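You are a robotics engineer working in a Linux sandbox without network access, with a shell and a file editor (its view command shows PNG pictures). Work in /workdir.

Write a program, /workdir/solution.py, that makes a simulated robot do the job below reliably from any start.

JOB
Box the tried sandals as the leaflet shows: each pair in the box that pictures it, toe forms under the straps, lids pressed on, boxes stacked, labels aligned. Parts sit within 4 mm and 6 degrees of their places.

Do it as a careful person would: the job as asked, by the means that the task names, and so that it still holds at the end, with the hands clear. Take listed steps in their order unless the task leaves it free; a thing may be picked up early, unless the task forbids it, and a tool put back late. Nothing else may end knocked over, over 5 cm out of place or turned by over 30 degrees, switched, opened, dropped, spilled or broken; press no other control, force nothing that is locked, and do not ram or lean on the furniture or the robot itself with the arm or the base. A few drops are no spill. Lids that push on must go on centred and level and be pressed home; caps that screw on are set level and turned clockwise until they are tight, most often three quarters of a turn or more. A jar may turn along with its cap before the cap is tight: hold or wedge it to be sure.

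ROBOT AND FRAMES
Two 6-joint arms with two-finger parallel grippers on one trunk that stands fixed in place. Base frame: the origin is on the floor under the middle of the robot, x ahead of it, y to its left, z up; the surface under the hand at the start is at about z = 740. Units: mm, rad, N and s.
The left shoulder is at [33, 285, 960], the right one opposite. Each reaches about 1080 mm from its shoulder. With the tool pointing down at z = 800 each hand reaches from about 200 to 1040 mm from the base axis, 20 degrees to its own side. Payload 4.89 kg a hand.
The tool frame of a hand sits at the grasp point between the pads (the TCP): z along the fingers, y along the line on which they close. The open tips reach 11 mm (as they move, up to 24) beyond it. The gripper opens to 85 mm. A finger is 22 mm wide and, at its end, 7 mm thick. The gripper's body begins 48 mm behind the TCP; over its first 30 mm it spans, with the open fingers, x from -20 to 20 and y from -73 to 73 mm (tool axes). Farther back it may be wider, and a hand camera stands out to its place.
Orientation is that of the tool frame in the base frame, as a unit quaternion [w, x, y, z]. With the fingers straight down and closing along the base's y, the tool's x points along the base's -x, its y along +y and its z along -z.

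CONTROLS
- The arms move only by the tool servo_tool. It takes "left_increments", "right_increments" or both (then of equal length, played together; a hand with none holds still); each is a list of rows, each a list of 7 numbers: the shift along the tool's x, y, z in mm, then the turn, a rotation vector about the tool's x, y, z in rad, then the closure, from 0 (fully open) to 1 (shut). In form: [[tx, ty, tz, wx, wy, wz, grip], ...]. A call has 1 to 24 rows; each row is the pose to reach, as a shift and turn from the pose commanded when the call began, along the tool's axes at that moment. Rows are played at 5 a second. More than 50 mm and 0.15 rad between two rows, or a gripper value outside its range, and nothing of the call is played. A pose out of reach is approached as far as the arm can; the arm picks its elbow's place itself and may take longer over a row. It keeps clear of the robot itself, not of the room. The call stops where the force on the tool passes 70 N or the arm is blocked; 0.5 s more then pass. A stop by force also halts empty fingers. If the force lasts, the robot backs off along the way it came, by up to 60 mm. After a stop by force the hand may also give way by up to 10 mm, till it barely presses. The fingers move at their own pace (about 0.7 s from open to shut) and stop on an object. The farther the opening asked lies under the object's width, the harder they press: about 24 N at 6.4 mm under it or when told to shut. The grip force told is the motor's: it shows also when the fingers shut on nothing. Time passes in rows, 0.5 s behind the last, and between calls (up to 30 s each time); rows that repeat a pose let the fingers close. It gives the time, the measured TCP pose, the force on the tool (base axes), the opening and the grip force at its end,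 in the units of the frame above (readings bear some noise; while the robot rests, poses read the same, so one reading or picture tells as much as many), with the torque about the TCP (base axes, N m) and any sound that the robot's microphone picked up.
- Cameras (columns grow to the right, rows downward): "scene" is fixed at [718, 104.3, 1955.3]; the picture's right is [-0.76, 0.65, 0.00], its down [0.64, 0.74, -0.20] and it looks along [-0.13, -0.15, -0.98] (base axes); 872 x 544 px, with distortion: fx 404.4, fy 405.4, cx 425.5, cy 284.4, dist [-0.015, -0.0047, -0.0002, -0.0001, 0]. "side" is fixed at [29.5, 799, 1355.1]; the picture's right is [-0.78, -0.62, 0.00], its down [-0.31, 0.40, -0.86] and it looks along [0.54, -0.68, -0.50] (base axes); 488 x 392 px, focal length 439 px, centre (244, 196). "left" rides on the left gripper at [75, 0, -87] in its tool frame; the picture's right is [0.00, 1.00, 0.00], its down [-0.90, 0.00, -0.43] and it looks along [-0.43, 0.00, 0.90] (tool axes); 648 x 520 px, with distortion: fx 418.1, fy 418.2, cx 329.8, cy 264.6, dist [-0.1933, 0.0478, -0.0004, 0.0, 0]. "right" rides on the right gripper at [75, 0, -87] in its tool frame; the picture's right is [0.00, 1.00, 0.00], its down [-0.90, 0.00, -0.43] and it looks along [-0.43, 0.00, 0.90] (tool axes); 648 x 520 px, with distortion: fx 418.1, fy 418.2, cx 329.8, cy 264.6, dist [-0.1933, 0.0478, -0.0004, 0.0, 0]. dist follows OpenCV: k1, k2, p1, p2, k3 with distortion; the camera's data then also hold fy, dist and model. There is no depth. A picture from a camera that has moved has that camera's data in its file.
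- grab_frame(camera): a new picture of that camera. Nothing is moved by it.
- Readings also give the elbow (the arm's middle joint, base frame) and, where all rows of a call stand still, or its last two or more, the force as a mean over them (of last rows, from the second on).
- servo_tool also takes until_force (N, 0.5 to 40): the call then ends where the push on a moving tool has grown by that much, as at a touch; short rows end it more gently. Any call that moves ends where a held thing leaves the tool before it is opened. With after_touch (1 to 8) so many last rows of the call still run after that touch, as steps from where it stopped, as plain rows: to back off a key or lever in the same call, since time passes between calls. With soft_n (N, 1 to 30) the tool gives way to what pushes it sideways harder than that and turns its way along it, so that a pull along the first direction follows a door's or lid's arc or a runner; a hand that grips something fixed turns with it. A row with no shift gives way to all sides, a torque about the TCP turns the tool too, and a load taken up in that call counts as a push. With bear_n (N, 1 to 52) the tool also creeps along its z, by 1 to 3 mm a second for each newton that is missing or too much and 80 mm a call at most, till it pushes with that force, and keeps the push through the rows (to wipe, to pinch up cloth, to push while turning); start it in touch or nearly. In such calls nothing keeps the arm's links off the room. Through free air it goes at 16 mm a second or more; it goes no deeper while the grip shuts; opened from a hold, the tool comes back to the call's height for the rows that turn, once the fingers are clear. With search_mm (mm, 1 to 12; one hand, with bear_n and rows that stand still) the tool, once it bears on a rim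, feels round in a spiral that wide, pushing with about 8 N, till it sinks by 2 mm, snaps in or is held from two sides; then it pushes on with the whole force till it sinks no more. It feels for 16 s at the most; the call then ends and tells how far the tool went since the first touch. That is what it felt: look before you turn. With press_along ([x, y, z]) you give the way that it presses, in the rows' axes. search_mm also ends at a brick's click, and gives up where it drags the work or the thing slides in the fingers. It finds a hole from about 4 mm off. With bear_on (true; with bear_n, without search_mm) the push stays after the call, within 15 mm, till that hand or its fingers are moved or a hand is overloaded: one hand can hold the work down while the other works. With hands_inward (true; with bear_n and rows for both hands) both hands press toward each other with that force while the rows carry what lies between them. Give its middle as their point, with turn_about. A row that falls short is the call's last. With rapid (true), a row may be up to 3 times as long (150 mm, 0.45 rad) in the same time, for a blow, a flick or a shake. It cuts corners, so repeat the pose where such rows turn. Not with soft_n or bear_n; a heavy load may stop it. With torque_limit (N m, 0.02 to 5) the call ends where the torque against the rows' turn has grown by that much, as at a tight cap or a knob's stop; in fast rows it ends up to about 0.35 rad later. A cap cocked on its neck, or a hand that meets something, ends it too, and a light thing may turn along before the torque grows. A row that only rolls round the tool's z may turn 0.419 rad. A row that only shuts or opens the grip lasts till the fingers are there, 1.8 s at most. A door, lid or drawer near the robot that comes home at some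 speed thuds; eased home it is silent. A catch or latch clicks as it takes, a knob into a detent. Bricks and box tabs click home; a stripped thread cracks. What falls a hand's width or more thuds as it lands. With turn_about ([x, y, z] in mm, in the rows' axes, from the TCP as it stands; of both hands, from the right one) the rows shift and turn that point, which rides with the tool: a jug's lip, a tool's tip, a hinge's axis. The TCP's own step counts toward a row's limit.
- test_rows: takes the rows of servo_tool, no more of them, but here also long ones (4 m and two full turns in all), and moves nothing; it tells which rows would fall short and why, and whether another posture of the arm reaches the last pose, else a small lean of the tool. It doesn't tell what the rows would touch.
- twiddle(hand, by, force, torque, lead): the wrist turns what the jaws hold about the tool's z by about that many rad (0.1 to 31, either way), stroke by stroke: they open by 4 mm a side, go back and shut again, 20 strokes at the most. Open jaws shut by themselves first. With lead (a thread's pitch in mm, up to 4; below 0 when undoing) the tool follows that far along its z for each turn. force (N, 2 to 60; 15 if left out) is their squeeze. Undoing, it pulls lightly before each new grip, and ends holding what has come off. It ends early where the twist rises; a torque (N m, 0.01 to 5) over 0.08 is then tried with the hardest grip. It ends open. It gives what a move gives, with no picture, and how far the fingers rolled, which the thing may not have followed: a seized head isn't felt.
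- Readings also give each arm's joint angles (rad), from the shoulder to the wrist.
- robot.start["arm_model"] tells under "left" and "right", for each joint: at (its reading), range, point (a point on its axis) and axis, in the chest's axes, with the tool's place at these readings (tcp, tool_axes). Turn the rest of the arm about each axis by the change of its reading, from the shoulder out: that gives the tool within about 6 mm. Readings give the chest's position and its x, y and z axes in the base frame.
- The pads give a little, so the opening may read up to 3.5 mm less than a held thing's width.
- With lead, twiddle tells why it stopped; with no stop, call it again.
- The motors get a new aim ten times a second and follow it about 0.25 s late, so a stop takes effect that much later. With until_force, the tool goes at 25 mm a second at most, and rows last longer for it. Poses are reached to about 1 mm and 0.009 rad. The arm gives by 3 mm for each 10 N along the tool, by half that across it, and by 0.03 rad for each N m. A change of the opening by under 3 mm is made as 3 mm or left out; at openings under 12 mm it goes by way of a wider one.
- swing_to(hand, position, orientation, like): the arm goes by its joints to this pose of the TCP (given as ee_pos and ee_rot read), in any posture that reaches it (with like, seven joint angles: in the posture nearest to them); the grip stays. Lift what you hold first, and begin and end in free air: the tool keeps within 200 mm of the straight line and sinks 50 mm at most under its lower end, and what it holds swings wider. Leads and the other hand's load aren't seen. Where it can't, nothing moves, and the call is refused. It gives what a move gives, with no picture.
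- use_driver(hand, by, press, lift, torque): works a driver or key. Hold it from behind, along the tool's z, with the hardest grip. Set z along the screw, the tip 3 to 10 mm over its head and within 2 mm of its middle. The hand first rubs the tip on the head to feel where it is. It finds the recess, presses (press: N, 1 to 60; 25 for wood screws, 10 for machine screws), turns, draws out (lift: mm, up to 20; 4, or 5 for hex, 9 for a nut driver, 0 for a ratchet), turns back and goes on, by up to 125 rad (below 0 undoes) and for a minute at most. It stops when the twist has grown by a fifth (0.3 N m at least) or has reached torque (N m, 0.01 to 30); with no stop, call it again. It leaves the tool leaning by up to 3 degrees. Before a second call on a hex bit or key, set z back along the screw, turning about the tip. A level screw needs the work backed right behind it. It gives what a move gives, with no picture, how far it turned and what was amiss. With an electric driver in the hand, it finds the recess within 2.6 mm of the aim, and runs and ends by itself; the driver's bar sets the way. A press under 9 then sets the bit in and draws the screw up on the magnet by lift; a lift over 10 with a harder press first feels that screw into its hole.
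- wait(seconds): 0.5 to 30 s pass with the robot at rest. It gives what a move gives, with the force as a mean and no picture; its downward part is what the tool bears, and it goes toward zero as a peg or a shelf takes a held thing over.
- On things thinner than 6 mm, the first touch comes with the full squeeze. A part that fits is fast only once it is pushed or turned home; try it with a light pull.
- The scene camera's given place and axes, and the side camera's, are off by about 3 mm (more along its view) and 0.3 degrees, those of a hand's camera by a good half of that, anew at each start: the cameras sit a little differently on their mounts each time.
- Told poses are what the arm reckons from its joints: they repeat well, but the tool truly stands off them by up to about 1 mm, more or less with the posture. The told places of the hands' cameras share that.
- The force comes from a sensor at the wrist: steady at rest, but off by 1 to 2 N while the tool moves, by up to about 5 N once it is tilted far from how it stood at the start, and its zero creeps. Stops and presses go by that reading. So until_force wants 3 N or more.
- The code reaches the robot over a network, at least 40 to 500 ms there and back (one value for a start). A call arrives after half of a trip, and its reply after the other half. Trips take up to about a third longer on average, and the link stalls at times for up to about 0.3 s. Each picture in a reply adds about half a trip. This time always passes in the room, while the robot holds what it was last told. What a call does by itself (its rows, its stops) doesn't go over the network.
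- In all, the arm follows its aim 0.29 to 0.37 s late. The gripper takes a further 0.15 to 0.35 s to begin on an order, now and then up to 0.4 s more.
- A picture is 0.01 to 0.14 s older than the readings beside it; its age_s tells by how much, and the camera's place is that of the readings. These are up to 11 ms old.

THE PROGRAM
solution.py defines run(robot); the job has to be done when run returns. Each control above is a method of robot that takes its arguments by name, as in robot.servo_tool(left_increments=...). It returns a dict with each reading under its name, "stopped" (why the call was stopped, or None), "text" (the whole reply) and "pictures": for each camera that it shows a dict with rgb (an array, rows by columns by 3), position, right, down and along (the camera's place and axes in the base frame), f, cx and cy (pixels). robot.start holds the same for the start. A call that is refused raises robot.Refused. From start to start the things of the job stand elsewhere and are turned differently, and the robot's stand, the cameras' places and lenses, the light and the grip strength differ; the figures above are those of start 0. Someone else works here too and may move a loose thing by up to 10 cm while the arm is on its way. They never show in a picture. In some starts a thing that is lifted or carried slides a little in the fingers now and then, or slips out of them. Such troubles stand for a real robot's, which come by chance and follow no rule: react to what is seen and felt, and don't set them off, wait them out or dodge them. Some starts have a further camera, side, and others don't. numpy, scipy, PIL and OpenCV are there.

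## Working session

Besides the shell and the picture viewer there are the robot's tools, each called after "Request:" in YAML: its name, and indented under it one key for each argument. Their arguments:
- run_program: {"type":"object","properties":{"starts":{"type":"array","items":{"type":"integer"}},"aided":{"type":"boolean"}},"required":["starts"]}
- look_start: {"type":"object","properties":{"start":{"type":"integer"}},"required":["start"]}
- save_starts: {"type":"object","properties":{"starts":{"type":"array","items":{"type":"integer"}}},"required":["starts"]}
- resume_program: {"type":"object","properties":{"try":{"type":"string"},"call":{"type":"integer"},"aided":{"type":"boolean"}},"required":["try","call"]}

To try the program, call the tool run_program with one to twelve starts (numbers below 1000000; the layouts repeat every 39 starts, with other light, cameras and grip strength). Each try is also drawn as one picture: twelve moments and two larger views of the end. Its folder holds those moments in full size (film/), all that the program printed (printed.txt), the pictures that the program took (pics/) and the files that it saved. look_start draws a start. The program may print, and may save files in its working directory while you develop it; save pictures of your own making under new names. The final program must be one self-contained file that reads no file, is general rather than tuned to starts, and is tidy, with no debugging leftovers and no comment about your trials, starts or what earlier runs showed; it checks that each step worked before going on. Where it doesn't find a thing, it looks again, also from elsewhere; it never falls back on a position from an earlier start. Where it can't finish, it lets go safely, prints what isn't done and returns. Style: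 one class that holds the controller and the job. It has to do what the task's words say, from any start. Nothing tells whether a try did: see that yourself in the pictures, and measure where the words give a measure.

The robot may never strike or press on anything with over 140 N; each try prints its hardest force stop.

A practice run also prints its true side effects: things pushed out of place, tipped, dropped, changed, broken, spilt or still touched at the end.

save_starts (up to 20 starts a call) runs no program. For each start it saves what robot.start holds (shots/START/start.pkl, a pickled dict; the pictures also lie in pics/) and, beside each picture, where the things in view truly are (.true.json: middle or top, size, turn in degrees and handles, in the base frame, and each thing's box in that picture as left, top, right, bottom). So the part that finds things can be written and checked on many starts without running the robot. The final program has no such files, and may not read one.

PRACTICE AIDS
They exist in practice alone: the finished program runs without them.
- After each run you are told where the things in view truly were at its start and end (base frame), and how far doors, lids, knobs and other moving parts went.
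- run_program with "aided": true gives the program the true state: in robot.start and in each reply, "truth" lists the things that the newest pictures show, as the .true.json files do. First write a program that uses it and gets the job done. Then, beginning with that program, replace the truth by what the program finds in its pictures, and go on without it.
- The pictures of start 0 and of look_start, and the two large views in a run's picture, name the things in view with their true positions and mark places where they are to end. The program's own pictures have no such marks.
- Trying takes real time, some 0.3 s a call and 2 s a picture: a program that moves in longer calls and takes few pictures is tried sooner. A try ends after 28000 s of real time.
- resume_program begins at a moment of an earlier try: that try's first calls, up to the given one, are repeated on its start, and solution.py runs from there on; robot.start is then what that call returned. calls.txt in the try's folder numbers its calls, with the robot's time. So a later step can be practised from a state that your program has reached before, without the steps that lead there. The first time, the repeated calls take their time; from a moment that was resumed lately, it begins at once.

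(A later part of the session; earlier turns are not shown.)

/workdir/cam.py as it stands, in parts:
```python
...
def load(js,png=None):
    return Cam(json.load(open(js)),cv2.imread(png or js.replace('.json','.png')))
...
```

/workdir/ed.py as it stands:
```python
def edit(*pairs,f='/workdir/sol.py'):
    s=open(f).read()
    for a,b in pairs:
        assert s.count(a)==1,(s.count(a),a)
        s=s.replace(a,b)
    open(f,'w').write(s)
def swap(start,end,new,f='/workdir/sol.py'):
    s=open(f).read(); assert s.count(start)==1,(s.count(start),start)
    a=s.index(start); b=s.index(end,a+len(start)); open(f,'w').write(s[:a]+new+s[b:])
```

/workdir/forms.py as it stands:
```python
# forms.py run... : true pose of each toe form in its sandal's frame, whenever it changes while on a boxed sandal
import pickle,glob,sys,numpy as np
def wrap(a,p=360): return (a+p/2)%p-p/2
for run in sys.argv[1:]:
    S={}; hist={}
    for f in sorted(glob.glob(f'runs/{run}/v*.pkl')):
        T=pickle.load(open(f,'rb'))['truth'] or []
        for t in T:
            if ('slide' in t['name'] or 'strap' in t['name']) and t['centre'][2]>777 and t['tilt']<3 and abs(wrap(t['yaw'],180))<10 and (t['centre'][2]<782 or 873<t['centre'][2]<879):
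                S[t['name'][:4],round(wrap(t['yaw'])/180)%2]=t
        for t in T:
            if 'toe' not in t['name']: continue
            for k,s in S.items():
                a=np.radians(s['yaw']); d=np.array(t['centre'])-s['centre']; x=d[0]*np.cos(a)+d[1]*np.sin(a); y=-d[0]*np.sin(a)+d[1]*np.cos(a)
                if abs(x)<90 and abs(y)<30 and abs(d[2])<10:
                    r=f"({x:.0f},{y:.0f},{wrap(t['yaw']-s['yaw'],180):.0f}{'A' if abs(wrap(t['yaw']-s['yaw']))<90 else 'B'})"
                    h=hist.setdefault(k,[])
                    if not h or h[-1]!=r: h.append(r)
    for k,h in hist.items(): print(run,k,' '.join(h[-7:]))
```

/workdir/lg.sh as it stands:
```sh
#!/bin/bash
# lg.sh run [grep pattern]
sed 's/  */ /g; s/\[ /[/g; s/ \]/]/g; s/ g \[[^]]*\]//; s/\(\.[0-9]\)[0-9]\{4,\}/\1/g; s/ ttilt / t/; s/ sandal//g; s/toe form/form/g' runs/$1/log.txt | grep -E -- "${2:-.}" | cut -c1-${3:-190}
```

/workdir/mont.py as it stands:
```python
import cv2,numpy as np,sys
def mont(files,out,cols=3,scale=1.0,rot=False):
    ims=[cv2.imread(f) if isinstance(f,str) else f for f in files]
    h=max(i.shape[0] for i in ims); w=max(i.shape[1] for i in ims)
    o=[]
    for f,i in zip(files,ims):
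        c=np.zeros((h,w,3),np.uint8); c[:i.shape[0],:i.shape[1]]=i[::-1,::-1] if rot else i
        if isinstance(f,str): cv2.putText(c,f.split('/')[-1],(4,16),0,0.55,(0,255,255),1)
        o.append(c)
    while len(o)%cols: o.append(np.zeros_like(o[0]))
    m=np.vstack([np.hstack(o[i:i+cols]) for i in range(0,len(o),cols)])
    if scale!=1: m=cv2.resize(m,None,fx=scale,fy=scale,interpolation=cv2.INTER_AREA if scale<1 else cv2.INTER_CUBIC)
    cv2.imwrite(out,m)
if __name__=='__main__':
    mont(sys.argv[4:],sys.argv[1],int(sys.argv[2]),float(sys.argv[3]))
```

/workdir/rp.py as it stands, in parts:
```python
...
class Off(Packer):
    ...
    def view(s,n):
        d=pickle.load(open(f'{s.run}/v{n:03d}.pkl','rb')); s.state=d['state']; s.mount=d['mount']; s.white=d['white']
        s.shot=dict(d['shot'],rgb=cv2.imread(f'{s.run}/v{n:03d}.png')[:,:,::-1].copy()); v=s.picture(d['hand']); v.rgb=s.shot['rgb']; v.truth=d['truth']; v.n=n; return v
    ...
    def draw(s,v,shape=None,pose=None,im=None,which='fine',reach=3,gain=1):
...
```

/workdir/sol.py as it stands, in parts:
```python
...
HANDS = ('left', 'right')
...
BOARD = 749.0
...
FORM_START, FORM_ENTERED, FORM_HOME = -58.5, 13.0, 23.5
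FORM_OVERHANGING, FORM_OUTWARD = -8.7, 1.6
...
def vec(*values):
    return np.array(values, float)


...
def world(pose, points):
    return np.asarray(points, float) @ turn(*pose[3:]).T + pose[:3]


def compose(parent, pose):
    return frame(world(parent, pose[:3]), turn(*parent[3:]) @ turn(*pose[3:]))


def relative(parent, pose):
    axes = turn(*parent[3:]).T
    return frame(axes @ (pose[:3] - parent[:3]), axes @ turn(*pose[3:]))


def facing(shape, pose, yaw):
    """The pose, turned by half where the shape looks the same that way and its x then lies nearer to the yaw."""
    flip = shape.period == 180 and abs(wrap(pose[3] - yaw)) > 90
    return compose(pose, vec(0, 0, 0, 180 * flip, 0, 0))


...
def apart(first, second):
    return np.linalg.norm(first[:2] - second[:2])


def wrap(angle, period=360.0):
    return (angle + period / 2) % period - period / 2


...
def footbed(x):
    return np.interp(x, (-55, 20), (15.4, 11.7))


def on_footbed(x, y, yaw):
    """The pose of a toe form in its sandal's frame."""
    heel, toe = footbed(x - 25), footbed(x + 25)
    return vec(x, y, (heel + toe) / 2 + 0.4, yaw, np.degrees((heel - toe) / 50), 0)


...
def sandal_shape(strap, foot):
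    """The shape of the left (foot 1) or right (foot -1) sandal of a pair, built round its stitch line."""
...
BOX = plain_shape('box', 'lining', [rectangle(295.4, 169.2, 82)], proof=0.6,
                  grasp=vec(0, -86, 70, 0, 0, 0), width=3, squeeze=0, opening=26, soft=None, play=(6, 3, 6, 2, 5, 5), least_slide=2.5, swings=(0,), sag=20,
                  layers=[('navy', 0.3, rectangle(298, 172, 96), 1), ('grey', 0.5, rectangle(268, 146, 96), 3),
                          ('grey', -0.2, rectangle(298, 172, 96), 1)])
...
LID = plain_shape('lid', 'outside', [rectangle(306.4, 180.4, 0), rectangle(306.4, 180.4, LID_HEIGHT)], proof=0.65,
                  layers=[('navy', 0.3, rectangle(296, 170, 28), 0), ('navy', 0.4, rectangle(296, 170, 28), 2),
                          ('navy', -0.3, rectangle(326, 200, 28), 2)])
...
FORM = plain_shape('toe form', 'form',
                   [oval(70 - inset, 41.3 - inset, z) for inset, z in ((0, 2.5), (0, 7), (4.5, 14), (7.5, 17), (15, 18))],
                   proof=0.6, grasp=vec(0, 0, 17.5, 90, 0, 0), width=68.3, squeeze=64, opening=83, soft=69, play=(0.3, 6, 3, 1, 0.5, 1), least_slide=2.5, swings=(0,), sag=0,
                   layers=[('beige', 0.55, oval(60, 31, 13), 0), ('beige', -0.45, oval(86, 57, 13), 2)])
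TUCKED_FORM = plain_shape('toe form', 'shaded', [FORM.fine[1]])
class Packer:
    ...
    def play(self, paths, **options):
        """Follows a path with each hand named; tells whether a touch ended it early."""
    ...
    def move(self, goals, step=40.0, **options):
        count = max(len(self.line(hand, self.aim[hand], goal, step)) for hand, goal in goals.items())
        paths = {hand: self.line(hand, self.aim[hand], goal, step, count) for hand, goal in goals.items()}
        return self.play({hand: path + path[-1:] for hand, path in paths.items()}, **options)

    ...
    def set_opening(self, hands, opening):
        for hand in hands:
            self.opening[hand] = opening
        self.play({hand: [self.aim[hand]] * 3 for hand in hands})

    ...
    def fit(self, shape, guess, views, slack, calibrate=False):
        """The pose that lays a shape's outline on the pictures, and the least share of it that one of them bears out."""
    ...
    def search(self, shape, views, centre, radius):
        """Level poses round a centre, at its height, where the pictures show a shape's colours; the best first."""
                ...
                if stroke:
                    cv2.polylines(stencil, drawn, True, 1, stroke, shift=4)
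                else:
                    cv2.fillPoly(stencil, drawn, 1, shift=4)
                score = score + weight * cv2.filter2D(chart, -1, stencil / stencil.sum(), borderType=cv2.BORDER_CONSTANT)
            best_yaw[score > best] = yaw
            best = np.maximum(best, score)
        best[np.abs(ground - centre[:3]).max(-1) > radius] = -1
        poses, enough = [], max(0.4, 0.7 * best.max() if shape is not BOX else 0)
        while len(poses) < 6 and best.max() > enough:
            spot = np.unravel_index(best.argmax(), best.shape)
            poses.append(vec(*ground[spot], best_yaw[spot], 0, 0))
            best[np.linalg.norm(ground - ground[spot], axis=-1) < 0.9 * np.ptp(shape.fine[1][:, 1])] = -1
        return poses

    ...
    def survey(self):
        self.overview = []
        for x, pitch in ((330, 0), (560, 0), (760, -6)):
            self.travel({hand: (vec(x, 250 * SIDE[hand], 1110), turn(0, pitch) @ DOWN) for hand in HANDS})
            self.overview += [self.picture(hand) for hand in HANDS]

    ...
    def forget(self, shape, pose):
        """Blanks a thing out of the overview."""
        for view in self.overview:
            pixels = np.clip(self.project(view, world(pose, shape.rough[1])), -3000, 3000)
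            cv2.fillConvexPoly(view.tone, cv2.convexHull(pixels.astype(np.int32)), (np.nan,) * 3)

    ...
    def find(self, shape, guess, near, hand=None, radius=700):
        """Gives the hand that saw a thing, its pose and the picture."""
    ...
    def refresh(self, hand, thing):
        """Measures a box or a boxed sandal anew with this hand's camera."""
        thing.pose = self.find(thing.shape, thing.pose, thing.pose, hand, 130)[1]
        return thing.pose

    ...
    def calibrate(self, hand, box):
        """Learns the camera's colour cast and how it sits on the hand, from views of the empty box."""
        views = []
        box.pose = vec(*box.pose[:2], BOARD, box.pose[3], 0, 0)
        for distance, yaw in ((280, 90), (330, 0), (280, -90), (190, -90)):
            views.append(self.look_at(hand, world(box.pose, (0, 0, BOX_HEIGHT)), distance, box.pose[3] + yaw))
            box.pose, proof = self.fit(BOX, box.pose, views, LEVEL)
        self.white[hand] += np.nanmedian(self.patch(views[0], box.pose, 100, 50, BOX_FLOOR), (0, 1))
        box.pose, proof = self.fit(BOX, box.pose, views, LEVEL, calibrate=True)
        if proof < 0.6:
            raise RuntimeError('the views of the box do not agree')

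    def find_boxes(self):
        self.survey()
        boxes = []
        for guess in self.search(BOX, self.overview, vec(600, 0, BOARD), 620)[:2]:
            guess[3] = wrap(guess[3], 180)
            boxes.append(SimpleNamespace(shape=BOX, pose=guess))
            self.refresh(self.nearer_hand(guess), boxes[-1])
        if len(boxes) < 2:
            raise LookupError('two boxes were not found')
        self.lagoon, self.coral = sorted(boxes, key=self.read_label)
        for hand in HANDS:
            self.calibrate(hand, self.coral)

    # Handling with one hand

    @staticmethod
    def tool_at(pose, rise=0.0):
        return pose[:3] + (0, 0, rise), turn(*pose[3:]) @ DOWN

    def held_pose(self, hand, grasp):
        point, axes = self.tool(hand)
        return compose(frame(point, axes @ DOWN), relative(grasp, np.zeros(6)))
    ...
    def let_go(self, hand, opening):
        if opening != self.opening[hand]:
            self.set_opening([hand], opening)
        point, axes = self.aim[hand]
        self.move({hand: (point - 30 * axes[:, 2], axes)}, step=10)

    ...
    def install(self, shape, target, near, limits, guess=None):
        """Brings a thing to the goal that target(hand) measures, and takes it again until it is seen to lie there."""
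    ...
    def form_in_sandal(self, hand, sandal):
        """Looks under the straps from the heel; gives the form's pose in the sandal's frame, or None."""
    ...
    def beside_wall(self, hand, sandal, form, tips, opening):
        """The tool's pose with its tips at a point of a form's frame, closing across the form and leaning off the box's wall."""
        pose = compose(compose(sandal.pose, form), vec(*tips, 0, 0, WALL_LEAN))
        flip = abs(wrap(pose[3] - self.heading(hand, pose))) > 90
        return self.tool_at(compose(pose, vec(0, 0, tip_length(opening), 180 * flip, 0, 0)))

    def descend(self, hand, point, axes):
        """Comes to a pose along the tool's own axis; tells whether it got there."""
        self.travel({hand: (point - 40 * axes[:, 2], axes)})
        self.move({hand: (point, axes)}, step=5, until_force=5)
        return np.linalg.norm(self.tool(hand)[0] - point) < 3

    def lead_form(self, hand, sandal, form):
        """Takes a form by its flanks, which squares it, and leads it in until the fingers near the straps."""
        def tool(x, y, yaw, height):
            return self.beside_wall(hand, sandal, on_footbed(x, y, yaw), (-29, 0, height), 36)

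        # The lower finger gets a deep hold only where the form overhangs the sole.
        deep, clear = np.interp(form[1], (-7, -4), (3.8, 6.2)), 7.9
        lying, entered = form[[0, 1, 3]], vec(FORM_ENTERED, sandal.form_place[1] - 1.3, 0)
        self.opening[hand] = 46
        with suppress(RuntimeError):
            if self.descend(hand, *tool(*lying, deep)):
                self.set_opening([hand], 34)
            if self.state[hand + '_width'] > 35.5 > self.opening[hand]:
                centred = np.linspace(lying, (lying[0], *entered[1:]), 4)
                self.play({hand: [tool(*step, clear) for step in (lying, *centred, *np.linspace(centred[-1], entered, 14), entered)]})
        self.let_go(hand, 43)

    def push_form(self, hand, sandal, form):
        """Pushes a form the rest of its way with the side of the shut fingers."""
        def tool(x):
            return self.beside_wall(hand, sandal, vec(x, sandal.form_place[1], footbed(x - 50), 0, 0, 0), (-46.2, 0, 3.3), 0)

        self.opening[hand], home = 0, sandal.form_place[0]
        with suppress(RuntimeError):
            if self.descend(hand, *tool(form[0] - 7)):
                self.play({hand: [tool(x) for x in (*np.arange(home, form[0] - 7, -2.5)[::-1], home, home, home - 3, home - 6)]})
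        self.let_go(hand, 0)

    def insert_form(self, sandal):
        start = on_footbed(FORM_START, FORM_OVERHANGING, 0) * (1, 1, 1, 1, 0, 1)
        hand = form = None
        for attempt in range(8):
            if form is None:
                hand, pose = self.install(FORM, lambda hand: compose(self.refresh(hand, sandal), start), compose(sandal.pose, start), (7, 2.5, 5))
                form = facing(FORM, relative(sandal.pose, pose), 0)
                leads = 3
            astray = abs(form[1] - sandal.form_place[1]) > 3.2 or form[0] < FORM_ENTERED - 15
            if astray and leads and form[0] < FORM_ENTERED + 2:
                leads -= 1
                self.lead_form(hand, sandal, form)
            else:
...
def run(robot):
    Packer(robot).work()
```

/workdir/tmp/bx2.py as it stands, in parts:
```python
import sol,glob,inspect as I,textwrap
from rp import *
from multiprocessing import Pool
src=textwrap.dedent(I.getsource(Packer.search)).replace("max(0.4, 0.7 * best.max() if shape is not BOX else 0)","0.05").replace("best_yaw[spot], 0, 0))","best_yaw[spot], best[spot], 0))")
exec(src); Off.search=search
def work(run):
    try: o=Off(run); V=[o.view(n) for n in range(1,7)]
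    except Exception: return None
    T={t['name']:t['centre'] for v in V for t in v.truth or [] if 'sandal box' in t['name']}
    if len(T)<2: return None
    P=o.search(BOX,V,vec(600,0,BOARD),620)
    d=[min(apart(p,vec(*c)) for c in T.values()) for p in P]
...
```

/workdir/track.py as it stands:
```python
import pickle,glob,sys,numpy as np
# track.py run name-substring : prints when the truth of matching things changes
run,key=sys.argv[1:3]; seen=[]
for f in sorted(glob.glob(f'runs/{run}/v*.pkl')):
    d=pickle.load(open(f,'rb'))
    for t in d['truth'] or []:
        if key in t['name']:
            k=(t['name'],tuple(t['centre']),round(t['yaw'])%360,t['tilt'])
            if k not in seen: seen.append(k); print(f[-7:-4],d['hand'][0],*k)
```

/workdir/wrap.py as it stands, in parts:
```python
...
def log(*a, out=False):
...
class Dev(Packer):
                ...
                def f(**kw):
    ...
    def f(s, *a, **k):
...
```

```bash
cd /workdir; cat > tmp/bx3.py <<'EOF'
exec(open('tmp/bx2.py').read().split('def work')[0])
def work(run):
    try: o=Off(run); V=[o.view(n) for n in range(1,7)]; o.view(22)
    except Exception: return None
    out=[run[5:]]
    for key,shapes in (('toe',[FORM]),('box lid',[LID]),('slide',[sandal_shape('coral',1)]),('cross',[sandal_shape('teal',1)])):
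        T={t['centre'][0]*1000+t['centre'][1]:t['centre'] for v in V for t in v.truth or [] if key in t['name']}
        if not T: return None
        P=o.search(shapes[0],V,vec(500,0,BOARD),700); d=[min(apart(p,vec(*c)) for c in T.values()) for p in P]
        good=[p[4] for p,e in zip(P,d) if e<25]; bad=[p[4] for p,e in zip(P,d) if e>=60]
        out.append(f"{key[:5]} n{len(good)} {max(good):.2f}-{min(good):.2f}/{max(bad+[0]):.2f}")
    return out
runs=sorted(glob.glob('runs/048_*')+glob.glob('runs/06[34]_*'))
for r in Pool(2).map(work,runs):
    if r: print(*r,sep=' | ')
EOF
python - < tmp/bx3.py
```

```text
048_start14 | toe n4 1.00-0.98/0.57 | box l n2 0.92-0.91/0.63 | slide n2 0.64-0.63/0.38 | cross n2 0.78-0.68/0.49
048_start2 | toe n4 0.98-0.93/0.49 | box l n2 0.92-0.90/0.66 | slide n2 0.65-0.62/0.39 | cross n2 0.78-0.69/0.51
048_start20 | toe n4 1.00-0.98/0.60 | box l n2 0.91-0.87/0.63 | slide n2 0.66-0.64/0.38 | cross n2 0.76-0.70/0.49
048_start27 | toe n4 0.99-0.95/0.60 | box l n2 0.93-0.93/0.67 | slide n2 0.65-0.64/0.39 | cross n2 0.73-0.69/0.39
048_start33 | toe n4 0.97-0.94/0.70 | box l n2 0.90-0.86/0.64 | slide n2 0.68-0.66/0.41 | cross n2 0.75-0.70/0.35
048_start9 | toe n4 0.99-0.98/0.49 | box l n2 0.94-0.91/0.67 | slide n2 0.62-0.62/0.37 | cross n2 0.75-0.69/0.28
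063_start14 | toe n4 1.00-0.97/0.56 | box l n2 0.92-0.91/0.63 | slide n2 0.64-0.63/0.38 | cross n2 0.79-0.68/0.49
063_start25 | toe n4 1.00-0.98/0.48 | box l n2 0.96-0.94/0.66 | slide n2 0.65-0.58/0.39 | cross n2 0.75-0.70/0.44
063_start33 | toe n4 0.97-0.94/0.69 | box l n2 0.89-0.87/0.64 | slide n2 0.68-0.66/0.42 | cross n2 0.75-0.70/0.35
063_start38 | toe n4 0.99-0.96/0.63 | box l n2 0.93-0.90/0.66 | slide n2 0.68-0.64/0.42 | cross n2 0.75-0.70/0.40
063_start5 | toe n4 0.98-0.85/0.55 | box l n2 0.95-0.93/0.62 | slide n2 0.64-0.60/0.37 | cross n2 0.78-0.66/0.50
063_start9 | toe n4 0.99-0.97/0.49 | box l n2 0.94-0.91/0.67 | slide n2 0.62-0.61/0.37 | cross n2 0.75-0.69/0.30
064_start39 | toe n4 1.00-0.95/0.65 | box l n2 0.91-0.91/0.63 | slide n2 0.64-0.63/0.37 | cross n2 0.77-0.69/0.49
064_start40 | toe n4 1.00-0.97/0.52 | box l n2 0.96-0.95/0.66 | slide n2 0.59-0.51/0.35 | cross n2 0.74-0.69/0.48
064_start42 | toe n4 1.00-0.94/0.56 | box l n2 0.90-0.90/0.64 | slide n2 0.66-0.64/0.38 | cross n2 0.76-0.70/0.49
064_start43 | toe n4 0.99-0.97/0.73 | box l n2 0.96-0.96/0.66 | slide n2 0.67-0.65/0.38 | cross n2 0.72-0.69/0.40
064_start47 | toe n4 0.98-0.92/0.56 | box l n2 0.90-0.90/0.65 | slide n2 0.67-0.67/0.40 | cross n2 0.75-0.70/0.43
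064_start49 | toe n4 1.00-0.94/0.50 | box l n2 0.96-0.95/0.66 | slide n2 0.63-0.59/0.36 | cross n2 0.74-0.67/0.30
064_start51 | toe n4 0.99-0.97/0.57 | box l n2 0.92-0.92/0.66 | slide n2 0.67-0.63/0.40 | cross n2 0.74-0.73/0.47
064_start52 | toe n4 1.00-0.98/0.62 | box l n2 0.90-0.90/0.65 | slide n2 0.67-0.67/0.40 | cross n2 0.75-0.70/0.49
064_start54 | toe n4 0.97-0.89/0.48 | box l n2 0.95-0.92/0.61 | slide n2 0.63-0.63/0.39 | cross n2 0.75-0.67/0.40
064_start55 | toe n4 1.00-0.97/0.53 | box l n2 0.91-0.91/0.63 | slide n2 0.64-0.63/0.38 | cross n2 0.78-0.69/0.51
```

```bash
cd /workdir; cat > tmp/heelb.py <<'EOF'
import re,glob,numpy as np,sys
np.set_printoptions(precision=1,suppress=True)
def arr(l): return [np.array(x.replace(',',' ').split(),float) for x in re.findall(r'\[([-0-9., e]*)\]',l)]
R={}
for run in sorted(sum((glob.glob(f'runs/{p}_*') for p in sys.argv[1:]),[])):
    L=open(run+'/log.txt').read().splitlines(); prev=None
    for i,l in enumerate(L):
        if '> lead_form' in l or '> push_form' in l: prev=(l.split()[1][:4],l.split('(')[1].split('[')[0].replace(',','').split()[:3])
        if '> insert_form' in l: n=0
        if '< form_in_sandal' in l:
            fits=[x for x in L[i-7:i] if 'fit toe form' in x and 'ERR' in x]; n+=1
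            if not fits or n>2: continue
            b=max(fits,key=lambda x:float(x.split(' q ')[1][:4])); a=arr(b); s=np.sign(np.cos(np.radians(a[2][3]))); f=arr(l)[0]
            R.setdefault((prev[0],*prev[1]),[]).append([*(a[3][:2]*s),float(b.split(']')[-1].split()[0]),*(f[:2]-a[3][:2]*s),float(b.split(' q ')[1][:4])*10])
print('key n | heel error x y yaw, true x y in measured sandal frame, 10q')
for k in sorted(R): E=np.array(R[k]); print(*k,len(E),'mean',E.mean(0),'sd',E.std(0),'minq',E[:,5].min())
EOF
python tmp/heelb.py 063 064; python acc.py 064_start{39,40,42,43,47,49,54,55} | sed 's/ lid[^ ]*//g'; python forms.py 064_start{39,40,42,43,47,49,54,55} | awk '{printf "%s%s %s ", $2,$3,$NF} NR%4==0{print $1}'
```

```text
key n | heel error x y yaw, true x y in measured sandal frame, 10q
lead left coral left 16 mean [-0.6 -0.3 -0.4 13.   1.8  4.5] sd [0.5 0.5 1.3 0.8 1.  0.4] minq 3.8
lead left coral right 16 mean [ 1.4 -0.3 -0.4 12.5 -1.8  3.6] sd [1.2 0.5 1.3 0.5 1.3 0.5] minq 2.8000000000000003
lead right teal left 16 mean [-0.6 -0.3  0.6 12.   1.5  4.7] sd [1.  1.1 1.2 2.  0.8 0.3] minq 4.2
lead right teal right 14 mean [ 0.1  0.1 -0.6 13.3 -1.8  3.9] sd [1.3 1.  1.3 1.  1.2 0.4] minq 3.1
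push left coral left 16 mean [-0.8 -0.2 -0.4 23.5  2.1  3.7] sd [0.5 0.4 1.2 0.6 1.1 0.4] minq 2.2
push left coral right 16 mean [ 0.  -0.3 -0.8 22.4 -1.6  3.2] sd [1.1 0.3 1.1 0.6 1.3 0.4] minq 2.5
push right teal left 16 mean [-0.8 -0.5  0.1 22.9  1.9  4. ] sd [1.  1.3 1.8 0.5 1.  0.3] minq 3.4000000000000004
push right teal right 14 mean [-0.1  0.2 -0.8 22.9 -1.6  3.4] sd [1.1 1.1 1.2 0.8 1.2 0.4] minq 2.8000000000000003
064_start39 [490.0, 104.0] -90.0 box(2,-1,0) fL+(0,-0,1) fL-(1,1,0) fU+(0,-0,3)/2.1 fU-(1,-1,1)/1.0 sL+(-1,0,1) sL-(0,0,-1) sU+(0,1,0)/2.8 sU-(1,0,1)/1.4
064_start40 [390.0, 4.0] -90.0 box(1,0,0) fL+(0,0,0) fL-(1,0,0) fU+(0,-0,-3)/1.1 fU-(1,-1,3)/0.7 sL+(-1,0,1) sL-(1,0,0) sU+(1,0,0)/0.0 sU-(1,0,0)/0.0
064_start42 [440.0, 152.0] -90.0 box(1,0,0) fL+(-1,0,1) fL-(1,0,2) fU+(3,-2,1)!/2.5 fU-(2,0,1)/1.0 sL+(-1,1,1) sL-(0,-1,-1) sU+(3,0,0)/2.0 sU-(2,1,0)/1.4
064_start43 [541.0, 204.0] -90.0 box(-1,-1,0) fL+(0,0,2) fL-(-1,-3,0) fU+(-2,-4,-4)!/2.7 fU-(0,-2,2)/1.2 sL+(-1,0,1) sL-(-1,0,-1) sU+(-2,-3,1)!/2.2 sU-(-2,-1,0)/1.0
064_start47 [441.0, 153.0] -90.0 box(1,0,0) fL+(0,-2,1) fL-(0,-1,1) fU+(0,0,3)/1.1 fU-(1,1,-1)/1.3 sL+(-2,1,0) sL-(-1,-1,-1) sU+(0,2,0)/2.2 sU-(1,0,0)/0.0
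064_start49 [540.0, 2.0] -90.0 box(1,0,0) fL+(0,-2,-2) fL-(1,-1,-1) fU+(1,2,-2)/1.5 fU-(1,0,3)/0.3 sL+(0,0,1) sL-(0,-1,-1) sU+(0,1,-1)/1.4 sU-(0,1,0)/1.4
064_start54 [491.0, 3.0] -90.0 box(1,-1,0) fL+(0,-2,1) fL-(0,-2,1) fU+(1,-2,1)/1.5 fU-(1,-1,1)/0.3 sL+(0,0,0) sL-(0,-1,-1) sU+(1,-1,0)/0.0 sU-(0,0,0)/1.4
064_start55 [490.0, 53.0] -90.0 box(1,-1,0) fL+(-2,-0,1) fL-(-1,0,1) fU+(-2,-0,2)/3.0 fU-(0,-2,2)/1.2 sL+(-2,0,0) sL-(-2,0,-2) sU+(-1,0,1)/2.2 sU-(0,-1,1)/1.0
('cora',0) (25,1,0A) ('cora',1) (23,-3,1B) ('teal',0) (24,0,3A) ('teal',1) (24,-1,0A) 064_start39
('cora',0) (25,3,-1A) ('cora',1) (24,-2,0B) ('teal',0) (23,1,-3A) ('teal',1) (24,-1,3A) 064_start40
('cora',0) (24,1,0B) ('cora',1) (23,-3,3B) ('teal',0) (24,0,1B) ('teal',1) (24,-1,1A) 064_start42
('cora',0) (25,2,1A) ('cora',1) (24,1,1A) ('teal',0) (24,1,-5A) ('teal',1) (22,-1,2B) 064_start43
('cora',0) (26,-1,1B) ('cora',1) (23,-2,2A) ('teal',0) (24,0,3A) ('teal',1) (24,-3,-1B) 064_start47
('cora',0) (24,-0,-3A) ('cora',1) (23,-2,0B) ('teal',0) (25,2,-1A) ('teal',1) (23,-1,3A) 064_start49
('cora',0) (24,0,1B) ('cora',1) (24,-1,2A) ('teal',0) (24,0,1B) ('teal',1) (23,-1,1B) 064_start54
('cora',0) (24,1,1B) ('cora',1) (23,-1,3B) ('teal',0) (23,1,1A) ('teal',1) (24,-1,1B) 064_start55
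```

```bash
cd /workdir; python forms.py 064_start{39,40,42,43,47,49,54,55} | sed 's/064_start//' | awk '{o=$1" "$2$3; p=""; for(i=4;i<=NF;i++){split(substr($i,2),a,","); s=(a[1]<-40?0:a[1]<19?1:2); L[s]=$i} print o, L[0], L[1], L[2]; delete L}'; ./lg.sh 064_start43 | awk '/> stack/{p=1} p' | grep -E "< find \(right, |< install|> set_down|< load_off|> lead|< form_in|let_go.*43" | head -24; python track.py 064_start43 "teal" | tail -8
```

```text
39 ('cora',0)  (15,-0,-1A) (25,1,0A)
39 ('cora',1) (-58,-11,2B) (14,-4,1B) (23,-3,1B)
39 ('teal',0) (-58,-8,0A) (13,-1,1A) (24,0,3A)
39 ('teal',1) (-58,-8,0A) (14,-2,0A) (24,-1,0A)
40 ('cora',0) (-57,-10,-1A) (13,1,-1A) (25,3,-1A)
40 ('cora',1) (-59,-7,0B) (13,-2,1B) (24,-2,0B)
40 ('teal',0) (-59,-8,1A) (15,0,-3A) (23,1,-3A)
40 ('teal',1) (-57,-8,0A) (15,-3,2A) (24,-1,3A)
42 ('cora',0) (-58,-9,0B) (15,1,2B) (24,1,0B)
42 ('cora',1) (-58,-6,-1B) (14,-3,4B) (23,-3,3B)
42 ('teal',0) (-57,-8,0B) (11,0,1B) (24,0,1B)
42 ('teal',1) (-57,-10,-4A) (14,-1,1A) (24,-1,1A)
43 ('cora',0) (-57,-8,1A) (13,1,1A) (25,2,1A)
43 ('cora',1) (-59,-8,0A) (14,0,0A) (24,1,1A)
43 ('teal',0) (-58,-10,-1A) (13,1,-5A) (24,1,-5A)
43 ('teal',1) (-58,-7,3B) (14,-2,3B) (22,-1,2B)
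47 ('cora',0) (-59,-8,0B) (13,0,2B) (26,-1,1B)
47 ('cora',1) (-59,-8,-1A) (13,-3,1A) (23,-2,2A)
47 ('teal',0) (-58,-10,-2A) (12,-0,1A) (24,0,3A)
47 ('teal',1) (-58,-8,0B) (15,-2,-2B) (24,-3,-1B)
49 ('cora',0) (-57,-9,0A) (14,-0,-3A) (24,-0,-3A)
49 ('cora',1) (-58,-7,1B) (14,-2,-1B) (23,-2,0B)
49 ('teal',0) (-57,-8,0A) (13,0,-2A) (25,2,-1A)
49 ('teal',1) (-59,-9,-2A) (13,-2,2A) (23,-1,3A)
54 ('cora',0) (-57,-9,0B) (13,0,2B) (24,0,1B)
54 ('cora',1) (-58,-9,0A) (13,-2,0A) (24,-1,2A)
54 ('teal',0) (-58,-9,-3B) (14,0,1B) (24,0,1B)
54 ('teal',1) (-57,-9,1B) (14,-1,1B) (23,-1,1B)
55 ('cora',0) (-58,-9,1B) (14,1,1B) (24,1,1B)
55 ('cora',1) (-57,-6,0B) (14,-1,5B) (23,-1,3B)
55 ('teal',0) (-59,-13,0A) (7,0,0A) (23,1,1A)
55 ('teal',1) (-56,-9,1B) (13,-2,3B) (24,-1,1B)
 < find (right, [540.4 204.5 819. 0.3 0. -0.], v67)
 < find (right, [539.8 -11.8 749. 0.1 -0. -0.], v68)
 < load_offset [0. 0.1 -0. -0. -0. -0.4]
 > set_down c228 t574 ([540.4 204.5 847. 0.3 0. 0.])
 < load_offset [0. -0. 0. 0.1 0. 0.]
 < load_offset [-0. 0.1 -0. 0.1 0. -0.2]
 < find (right, [541.3 204.9 847. 0.1 -0. -0.], v73)
 < install (right, [541.3 204.9 847. 0.1 -0. -0.])
 < load_offset [0.8 1. -0.6 -0.8 0.3 0.9]
 > set_down c252 t635 ([541.3 246.7 851. 0.1 -0. -0.])
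 < load_offset [-0.2 -0.3 0.7 0.5 -0.2 -0.3]
 < load_offset [-0.3 -0.1 0.1 0. -0.1 -0.1]
 < install (left, [541.1 245.6 851. 0.4 0. 0.])
 < find (right, [537.3 -178.9 749. 3.1 0. 0.], v82)
 < find (right, [541.5 204.9 847. 0.1 -0. -0.], v83)
 < load_offset [0.8 2.2 -0.1 0.5 -0.1 1.]
 > set_down c277 t695 ([540.6 161.7 851. -179.8 0. 0.])
 < load_offset [-0.1 -2.4 1.3 0.1 0.6 -0.6]
 < load_offset [0.2 0. -0.4 -0. 0. 0.2]
 < find (right, [540.8 161.8 851. -179.9 0. 0.], v88)
 < find (right, [541.5 205. 847. 0.1 0. -0.], v89)
 < install (right, [540.8 161.8 851. -179.9 0. 0.])
 < find (right, [720.8 -339.5 749. 58.8 -0. 0.], v91)
 < find (right, [541. 246.5 851. 0.5 0. 0.], v92)
105 r teal cross-strap sandal (541.0, 245.0, 876.0) 1 0
122 l teal cross-strap sandal (541.0, 245.0, 876.0) 0 0
126 l teal cross-strap sandal (541.0, 244.0, 876.0) 1 0
126 l teal cross-strap sandal (541.0, 160.0, 876.0) 180 0
127 l teal cross-strap sandal (542.0, 244.0, 876.0) 1 0
127 l teal cross-strap sandal (542.0, 160.0, 876.0) 180 0
129 l teal cross-strap sandal (539.0, 244.0, 876.0) 1 0
129 l teal cross-strap sandal (539.0, 160.0, 876.0) 180 0
```

```bash
cd /workdir; cat > tmp/ing.py <<'EOF'
from rp import *
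import glob
ims=[]
for run in ('061_start5','062_start5'):
    o=Off(run); S=vec(489.6,44.7,753,0,0,0)
    for n in range(1,len(glob.glob(f'runs/{run}/v*.pkl'))+1):
        d=pickle.load(open(f'runs/{run}/v{n:03d}.pkl','rb'))
        if not 36<d['state']['left_width']<40: continue
        v=o.view(n); t=[t for t in v.truth if 'toe' in t['name'] and apart(vec(*t['centre']),S)<80][0]
        x=t['centre'][0]-S[0]; g=compose(S,on_footbed(x+1,t['centre'][1]-S[1]-1,0)); g[2]=t['centre'][2]-9
        out=f"{run[:3]} {n} x{x:.0f} yaw {wrap(t['yaw'],180):.0f}"
        for sh in (FORM,TUCKED_FORM):
            p,q=o.fit(sh,g,[v],(2,3,0.7,5,0.3,0.3)); out+=f" | {(world(p,(0,0,9))-t['centre'])} {wrap(p[3]-t['yaw'],180):.1f} q{q:.2f}"
            if run[2]=='1' and n<11 and len(ims)<4: ims.append(o.draw(v,sh,p))
        print(out)
mont(ims,'tmp/a.png',2)
EOF
python - < tmp/ing.py
```

```text
061 10 x-59 yaw 1 | [-1.3 -1.2 -0.2] 3.1 q0.47 | [-1.1 -0.5 -0.5] 3.7 q0.64
061 11 x10 yaw 1 | [-0.5 -1.2 -0.1] -1.1 q0.16 | [-1.2 -2.9 -0.2] 0.8 q0.27
061 14 x-57 yaw 2 | [-1.5 -1.9 -0.3] 0.5 q0.44 | [-1.3 -0.8 -0.3] 3.1 q0.63
061 15 x11 yaw 1 | [-1.1 -1.8 -0.1] 0.2 q0.21 | [-1.6 -2.9 -0.2] -3.1 q0.31
061 18 x-57 yaw 2 | [-1.1 -0.7 -0.2] 3.2 q0.46 | [-0.9 -0.2 -0.4] 3.0 q0.68
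061 19 x11 yaw 1 | [-1.9 -2.1 -0.2] -1.1 q0.25 | [-2.2 -2.6 -0.2] -2.2 q0.30
061 22 x-57 yaw 2 | [-1.4 -0.9 -0.3] 2.4 q0.50 | [-1.4 -0.7 -0.4] 3.2 q0.67
061 23 x5 yaw 2 | [-1.1 -1.7 -0.1] -1.3 q0.25 | [-1.5 -1.7 -0.1] -1.2 q0.33
061 26 x-57 yaw 2 | [-1.4 -1.4 -0.3] 1.1 q0.49 | [-1.3 -0.6 -0.3] 3.4 q0.65
061 27 x10 yaw 2 | [-1.1 -2.5 -0.2] -3.3 q0.21 | [-1.4 -3.4 -0.2] -1.7 q0.30
061 30 x-57 yaw 2 | [-1.  -0.7 -0.2] 3.7 q0.50 | [-0.8 -0.1 -0.5] 3.5 q0.62
061 31 x10 yaw 2 | [-1.3 -2.  -0.1] -0.6 q0.18 | [-1.8 -2.8 -0.2] -1.2 q0.31
062 25 x-59 yaw 0 | [-2.  -0.9 -0.2] 2.8 q0.46 | [-1.7 -0.3 -0.4] 3.3 q0.65
062 26 x11 yaw 1 | [-2.  -2.7 -0.2] -2.9 q0.19 | [-1.9 -1.2 -0.1] 0.3 q0.30
062 29 x-58 yaw 2 | [-1.3 -2.1 -0.2] 0.2 q0.50 | [-1.3  0.2 -0.4] -1.4 q0.57
062 30 x12 yaw 2 | [-1.2 -1.6 -0.1] -1.1 q0.16 | [-1.6 -1.5 -0.1] -0.0 q0.18
062 33 x-57 yaw 3 | [-1.3 -1.8 -0.2] 1.1 q0.42 | [-1.3  0.8 -0.2] -2.7 q0.63
062 34 x11 yaw 2 | [-0.8 -2.5 -0.1] -1.6 q0.25 | [-1.2 -3.4 -0.2] -1.2 q0.29
062 37 x-57 yaw 3 | [-2.1 -1.3 -0.2] 3.4 q0.39 | [-1.8 -0.4 -0.7] 4.2 q0.64
062 38 x14 yaw 3 | [-1.6 -3.  -0.2] -0.8 q0.28 | [-1.7 -2.9 -0.2] -1.9 q0.25
062 41 x-57 yaw 2 | [-1.6 -0.8 -0.1] 1.3 q0.48 | [-1.4 -0.3 -0.4] 2.4 q0.55
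062 42 x11 yaw 1 | [-1.1 -1.8 -0.1] 1.2 q0.28 | [-1.2 -2.4 -0.2] -1.4 q0.32
062 45 x-58 yaw 2 | [-1.1 -1.1 -0.4] 4.4 q0.48 | [-0.9 -0.9 -0.5] 3.1 q0.64
062 46 x14 yaw 1 | [-1.1 -3.3 -0.2] -0.3 q0.22 | [-1.2 -2.5 -0.2] -0.3 q0.24
```

View /workdir/tmp/a.png

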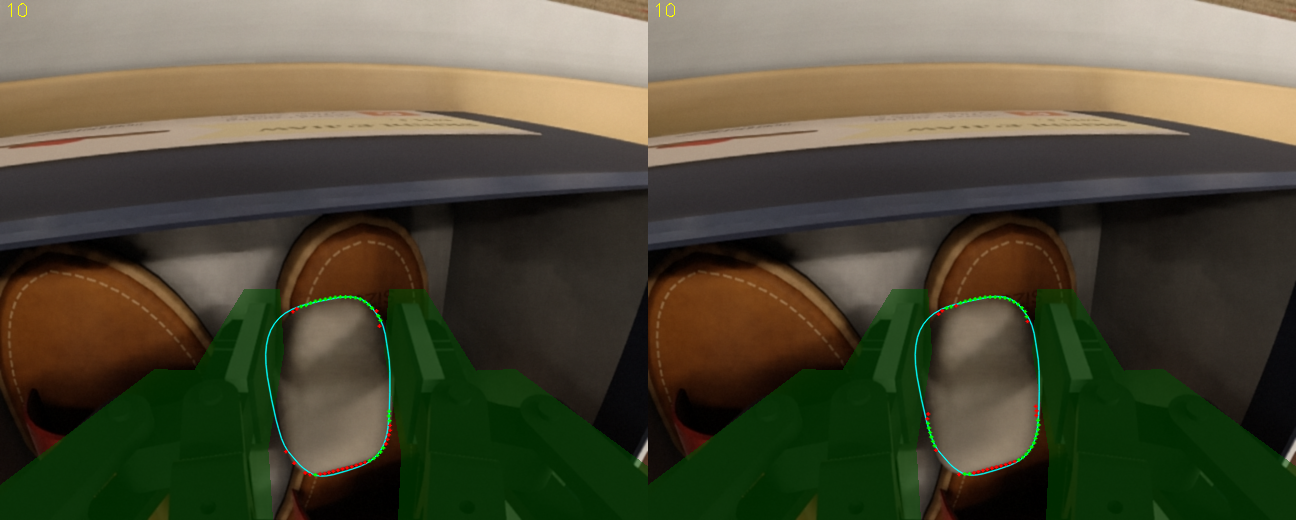

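```bash
cd /workdir; cat > tmp/e.py <<'EOF'
from ed import *
swap("    def lead_form(", "    # Lids", '''    def lead_form(self, hand, sandal, form):
        """Squares a form by its flanks, takes it farther back and leads it in until the fingers near the straps."""
        def tool(x, y, yaw, height, along=-29):
            return self.beside_wall(hand, sandal, on_footbed(x, y, yaw), (along, 0, height), 36)

        # The lower finger gets a deep hold only where the form overhangs the sole.
        deep, clear = np.interp(form[1], (-7, -4), (3.8, 6.2)), 7.9
        lying, entered = form[[0, 1, 3]], vec(FORM_ENTERED, sandal.form_place[1] - 1, 0)
        self.opening[hand] = 47
        with suppress(RuntimeError):
            if self.descend(hand, *tool(*lying, deep, min(-8, -17 - form[0]))):
                self.set_opening([hand], 37)
                self.set_opening([hand], 44)
                self.move({hand: tool(*lying, deep)}, step=5)
                self.set_opening([hand], 34)
            if self.state[hand + '_width'] > 35.5 > self.opening[hand]:
                centred = np.linspace(lying, (lying[0], *entered[1:]), 4)
                way = lying, *centred, *np.linspace(centred[-1], entered, 14), entered
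                self.play({hand: [tool(*step, clear) for step in way]})
        self.let_go(hand, 43)

    def push_form(self, hand, sandal, form, home):
        """Pushes a form the rest of its way with the side of the shut fingers."""
        def tool(x):
            return self.beside_wall(hand, sandal, vec(x, sandal.form_place[1], footbed(x - 50), 0, 0, 0), (-45.7, 0, 3.3), 0)

        self.opening[hand] = 0
        with suppress(RuntimeError):
            if self.descend(hand, *tool(form[0] - 7)):
                way = *np.arange(home, form[0] - 7, -2.5)[::-1], home, home, home - 3, home - 6
                self.play({hand: [tool(x) for x in way]})
        self.let_go(hand, 0)

    def insert_form(self, sandal):
        start = on_footbed(FORM_START, FORM_OVERHANGING, 0) * (1, 1, 1, 1, 0, 1)
        hand, form, place, leads, pushes = None, None, sandal.form_place, 0, 0
        for _ in range(10):
            if form is None:
                hand, pose = self.install(FORM, lambda hand: compose(self.refresh(hand, sandal), start),
                                          compose(sandal.pose, start), (7, 2.5, 5))
                form, leads, pushes = facing(FORM, relative(sandal.pose, pose), 0), 0, 0
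            astray = abs(form[1] - place[1]) > 3.2 or form[0] < FORM_ENTERED - 15
            if astray and leads < 3 and form[0] < FORM_ENTERED + 2:
                self.lead_form(hand, sandal, form)
                leads += 1
            else:
                self.push_form(hand, sandal, form, place[0] + pushes)
                pushes += 1
            form = self.form_in_sandal(hand, sandal)
            if form is not None and form[0] > place[0] - 3.5:
                self.settled.append((FORM, compose(sandal.pose, form)))
                if abs(form[1] - place[1]) > 4:
                    print(f'The toe form in the {sandal.shape.name} is over 4 mm off its place.')
                return
        raise RuntimeError('the toe form does not go under the straps')

''')
swap("    def find_boxes(self):", "    # Handling with one hand", '''    def find_boxes(self):
        self.survey()
        for _ in range(2):
            x, y, _, yaw, _, _ = self.find(BOX, None, vec(450, 0, BOARD, 0, 0, 0))[1]
            self.settled.append((BOX, vec(x, y, BOARD, yaw, 0, 0)))
        boxes = [SimpleNamespace(shape=BOX, pose=pose) for _, pose in self.settled]
        self.settled.clear()
        self.lagoon, self.coral = sorted(boxes, key=self.read_label)
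        for hand in HANDS:
            self.calibrate(hand, self.coral)

''')
edit(("        box.pose = vec(*box.pose[:2], BOARD, box.pose[3], 0, 0)\n",""),
     ("max(0.4, 0.7 * best.max() if shape is not BOX else 0)","max(0.3, 0.7 * best.max())"))
EOF
python - < tmp/e.py; cat > tmp/bx4.py <<'EOF'
from rp import *
import glob
for run in ('064_start45','064_start57','048_start2','048_start20','042_start32','064_start40'):
    o=Off(run); o.overview=[o.view(n) for n in range(1,7)]; T=[t['centre'][:2] for t in o.overview[0].truth if 'sandal box' in t['name']]; near=vec(450,0,BOARD)
    out=[]
    for k in range(2):
        P=sorted(o.search(BOX,o.overview,near,700),key=lambda p:apart(p,near)); out.append([p[[0,1,3]].tolist() for p in P]); o.forget(BOX,P[0])
    print(run,T,out)
EOF
python - < tmp/bx4.py; cat sol.py wrap.py > solution.py; python -c "import solution"; cp sol.py tmp/sol_065.py
```

```text
064_start45 [[390.0, -113.0], [390.0, 103.0]] [[[386.0, 104.0, 0.0], [386.0, -112.0, 0.0]], [[386.0, -112.0, 0.0]]]
064_start57 [[440.0, -113.0], [440.0, 103.0]] [[[449.0, 110.0, 0.0], [440.0, -121.0, 0.0]], [[440.0, -121.0, 0.0]]]
048_start2 [[440.0, -163.0], [440.0, 53.0]] [[[437.0, 59.0, 0.0], [440.0, -169.0, 0.0]], [[440.0, -169.0, 0.0]]]
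048_start20 [[440.0, -113.0], [440.0, 103.0]] [[[437.0, 113.0, 0.0], [437.0, -115.0, 0.0]], [[437.0, -115.0, 0.0]]]
042_start32 [[390.0, -13.0], [390.0, 203.0]] [[[389.0, -13.0, 0.0], [398.0, 206.0, 0.0]], [[398.0, 206.0, 0.0]]]
064_start40 [[390.0, -213.0], [390.0, 3.0]] [[[386.0, -217.0, 0.0]], [[386.0, -4.0, 0.0]]]
```

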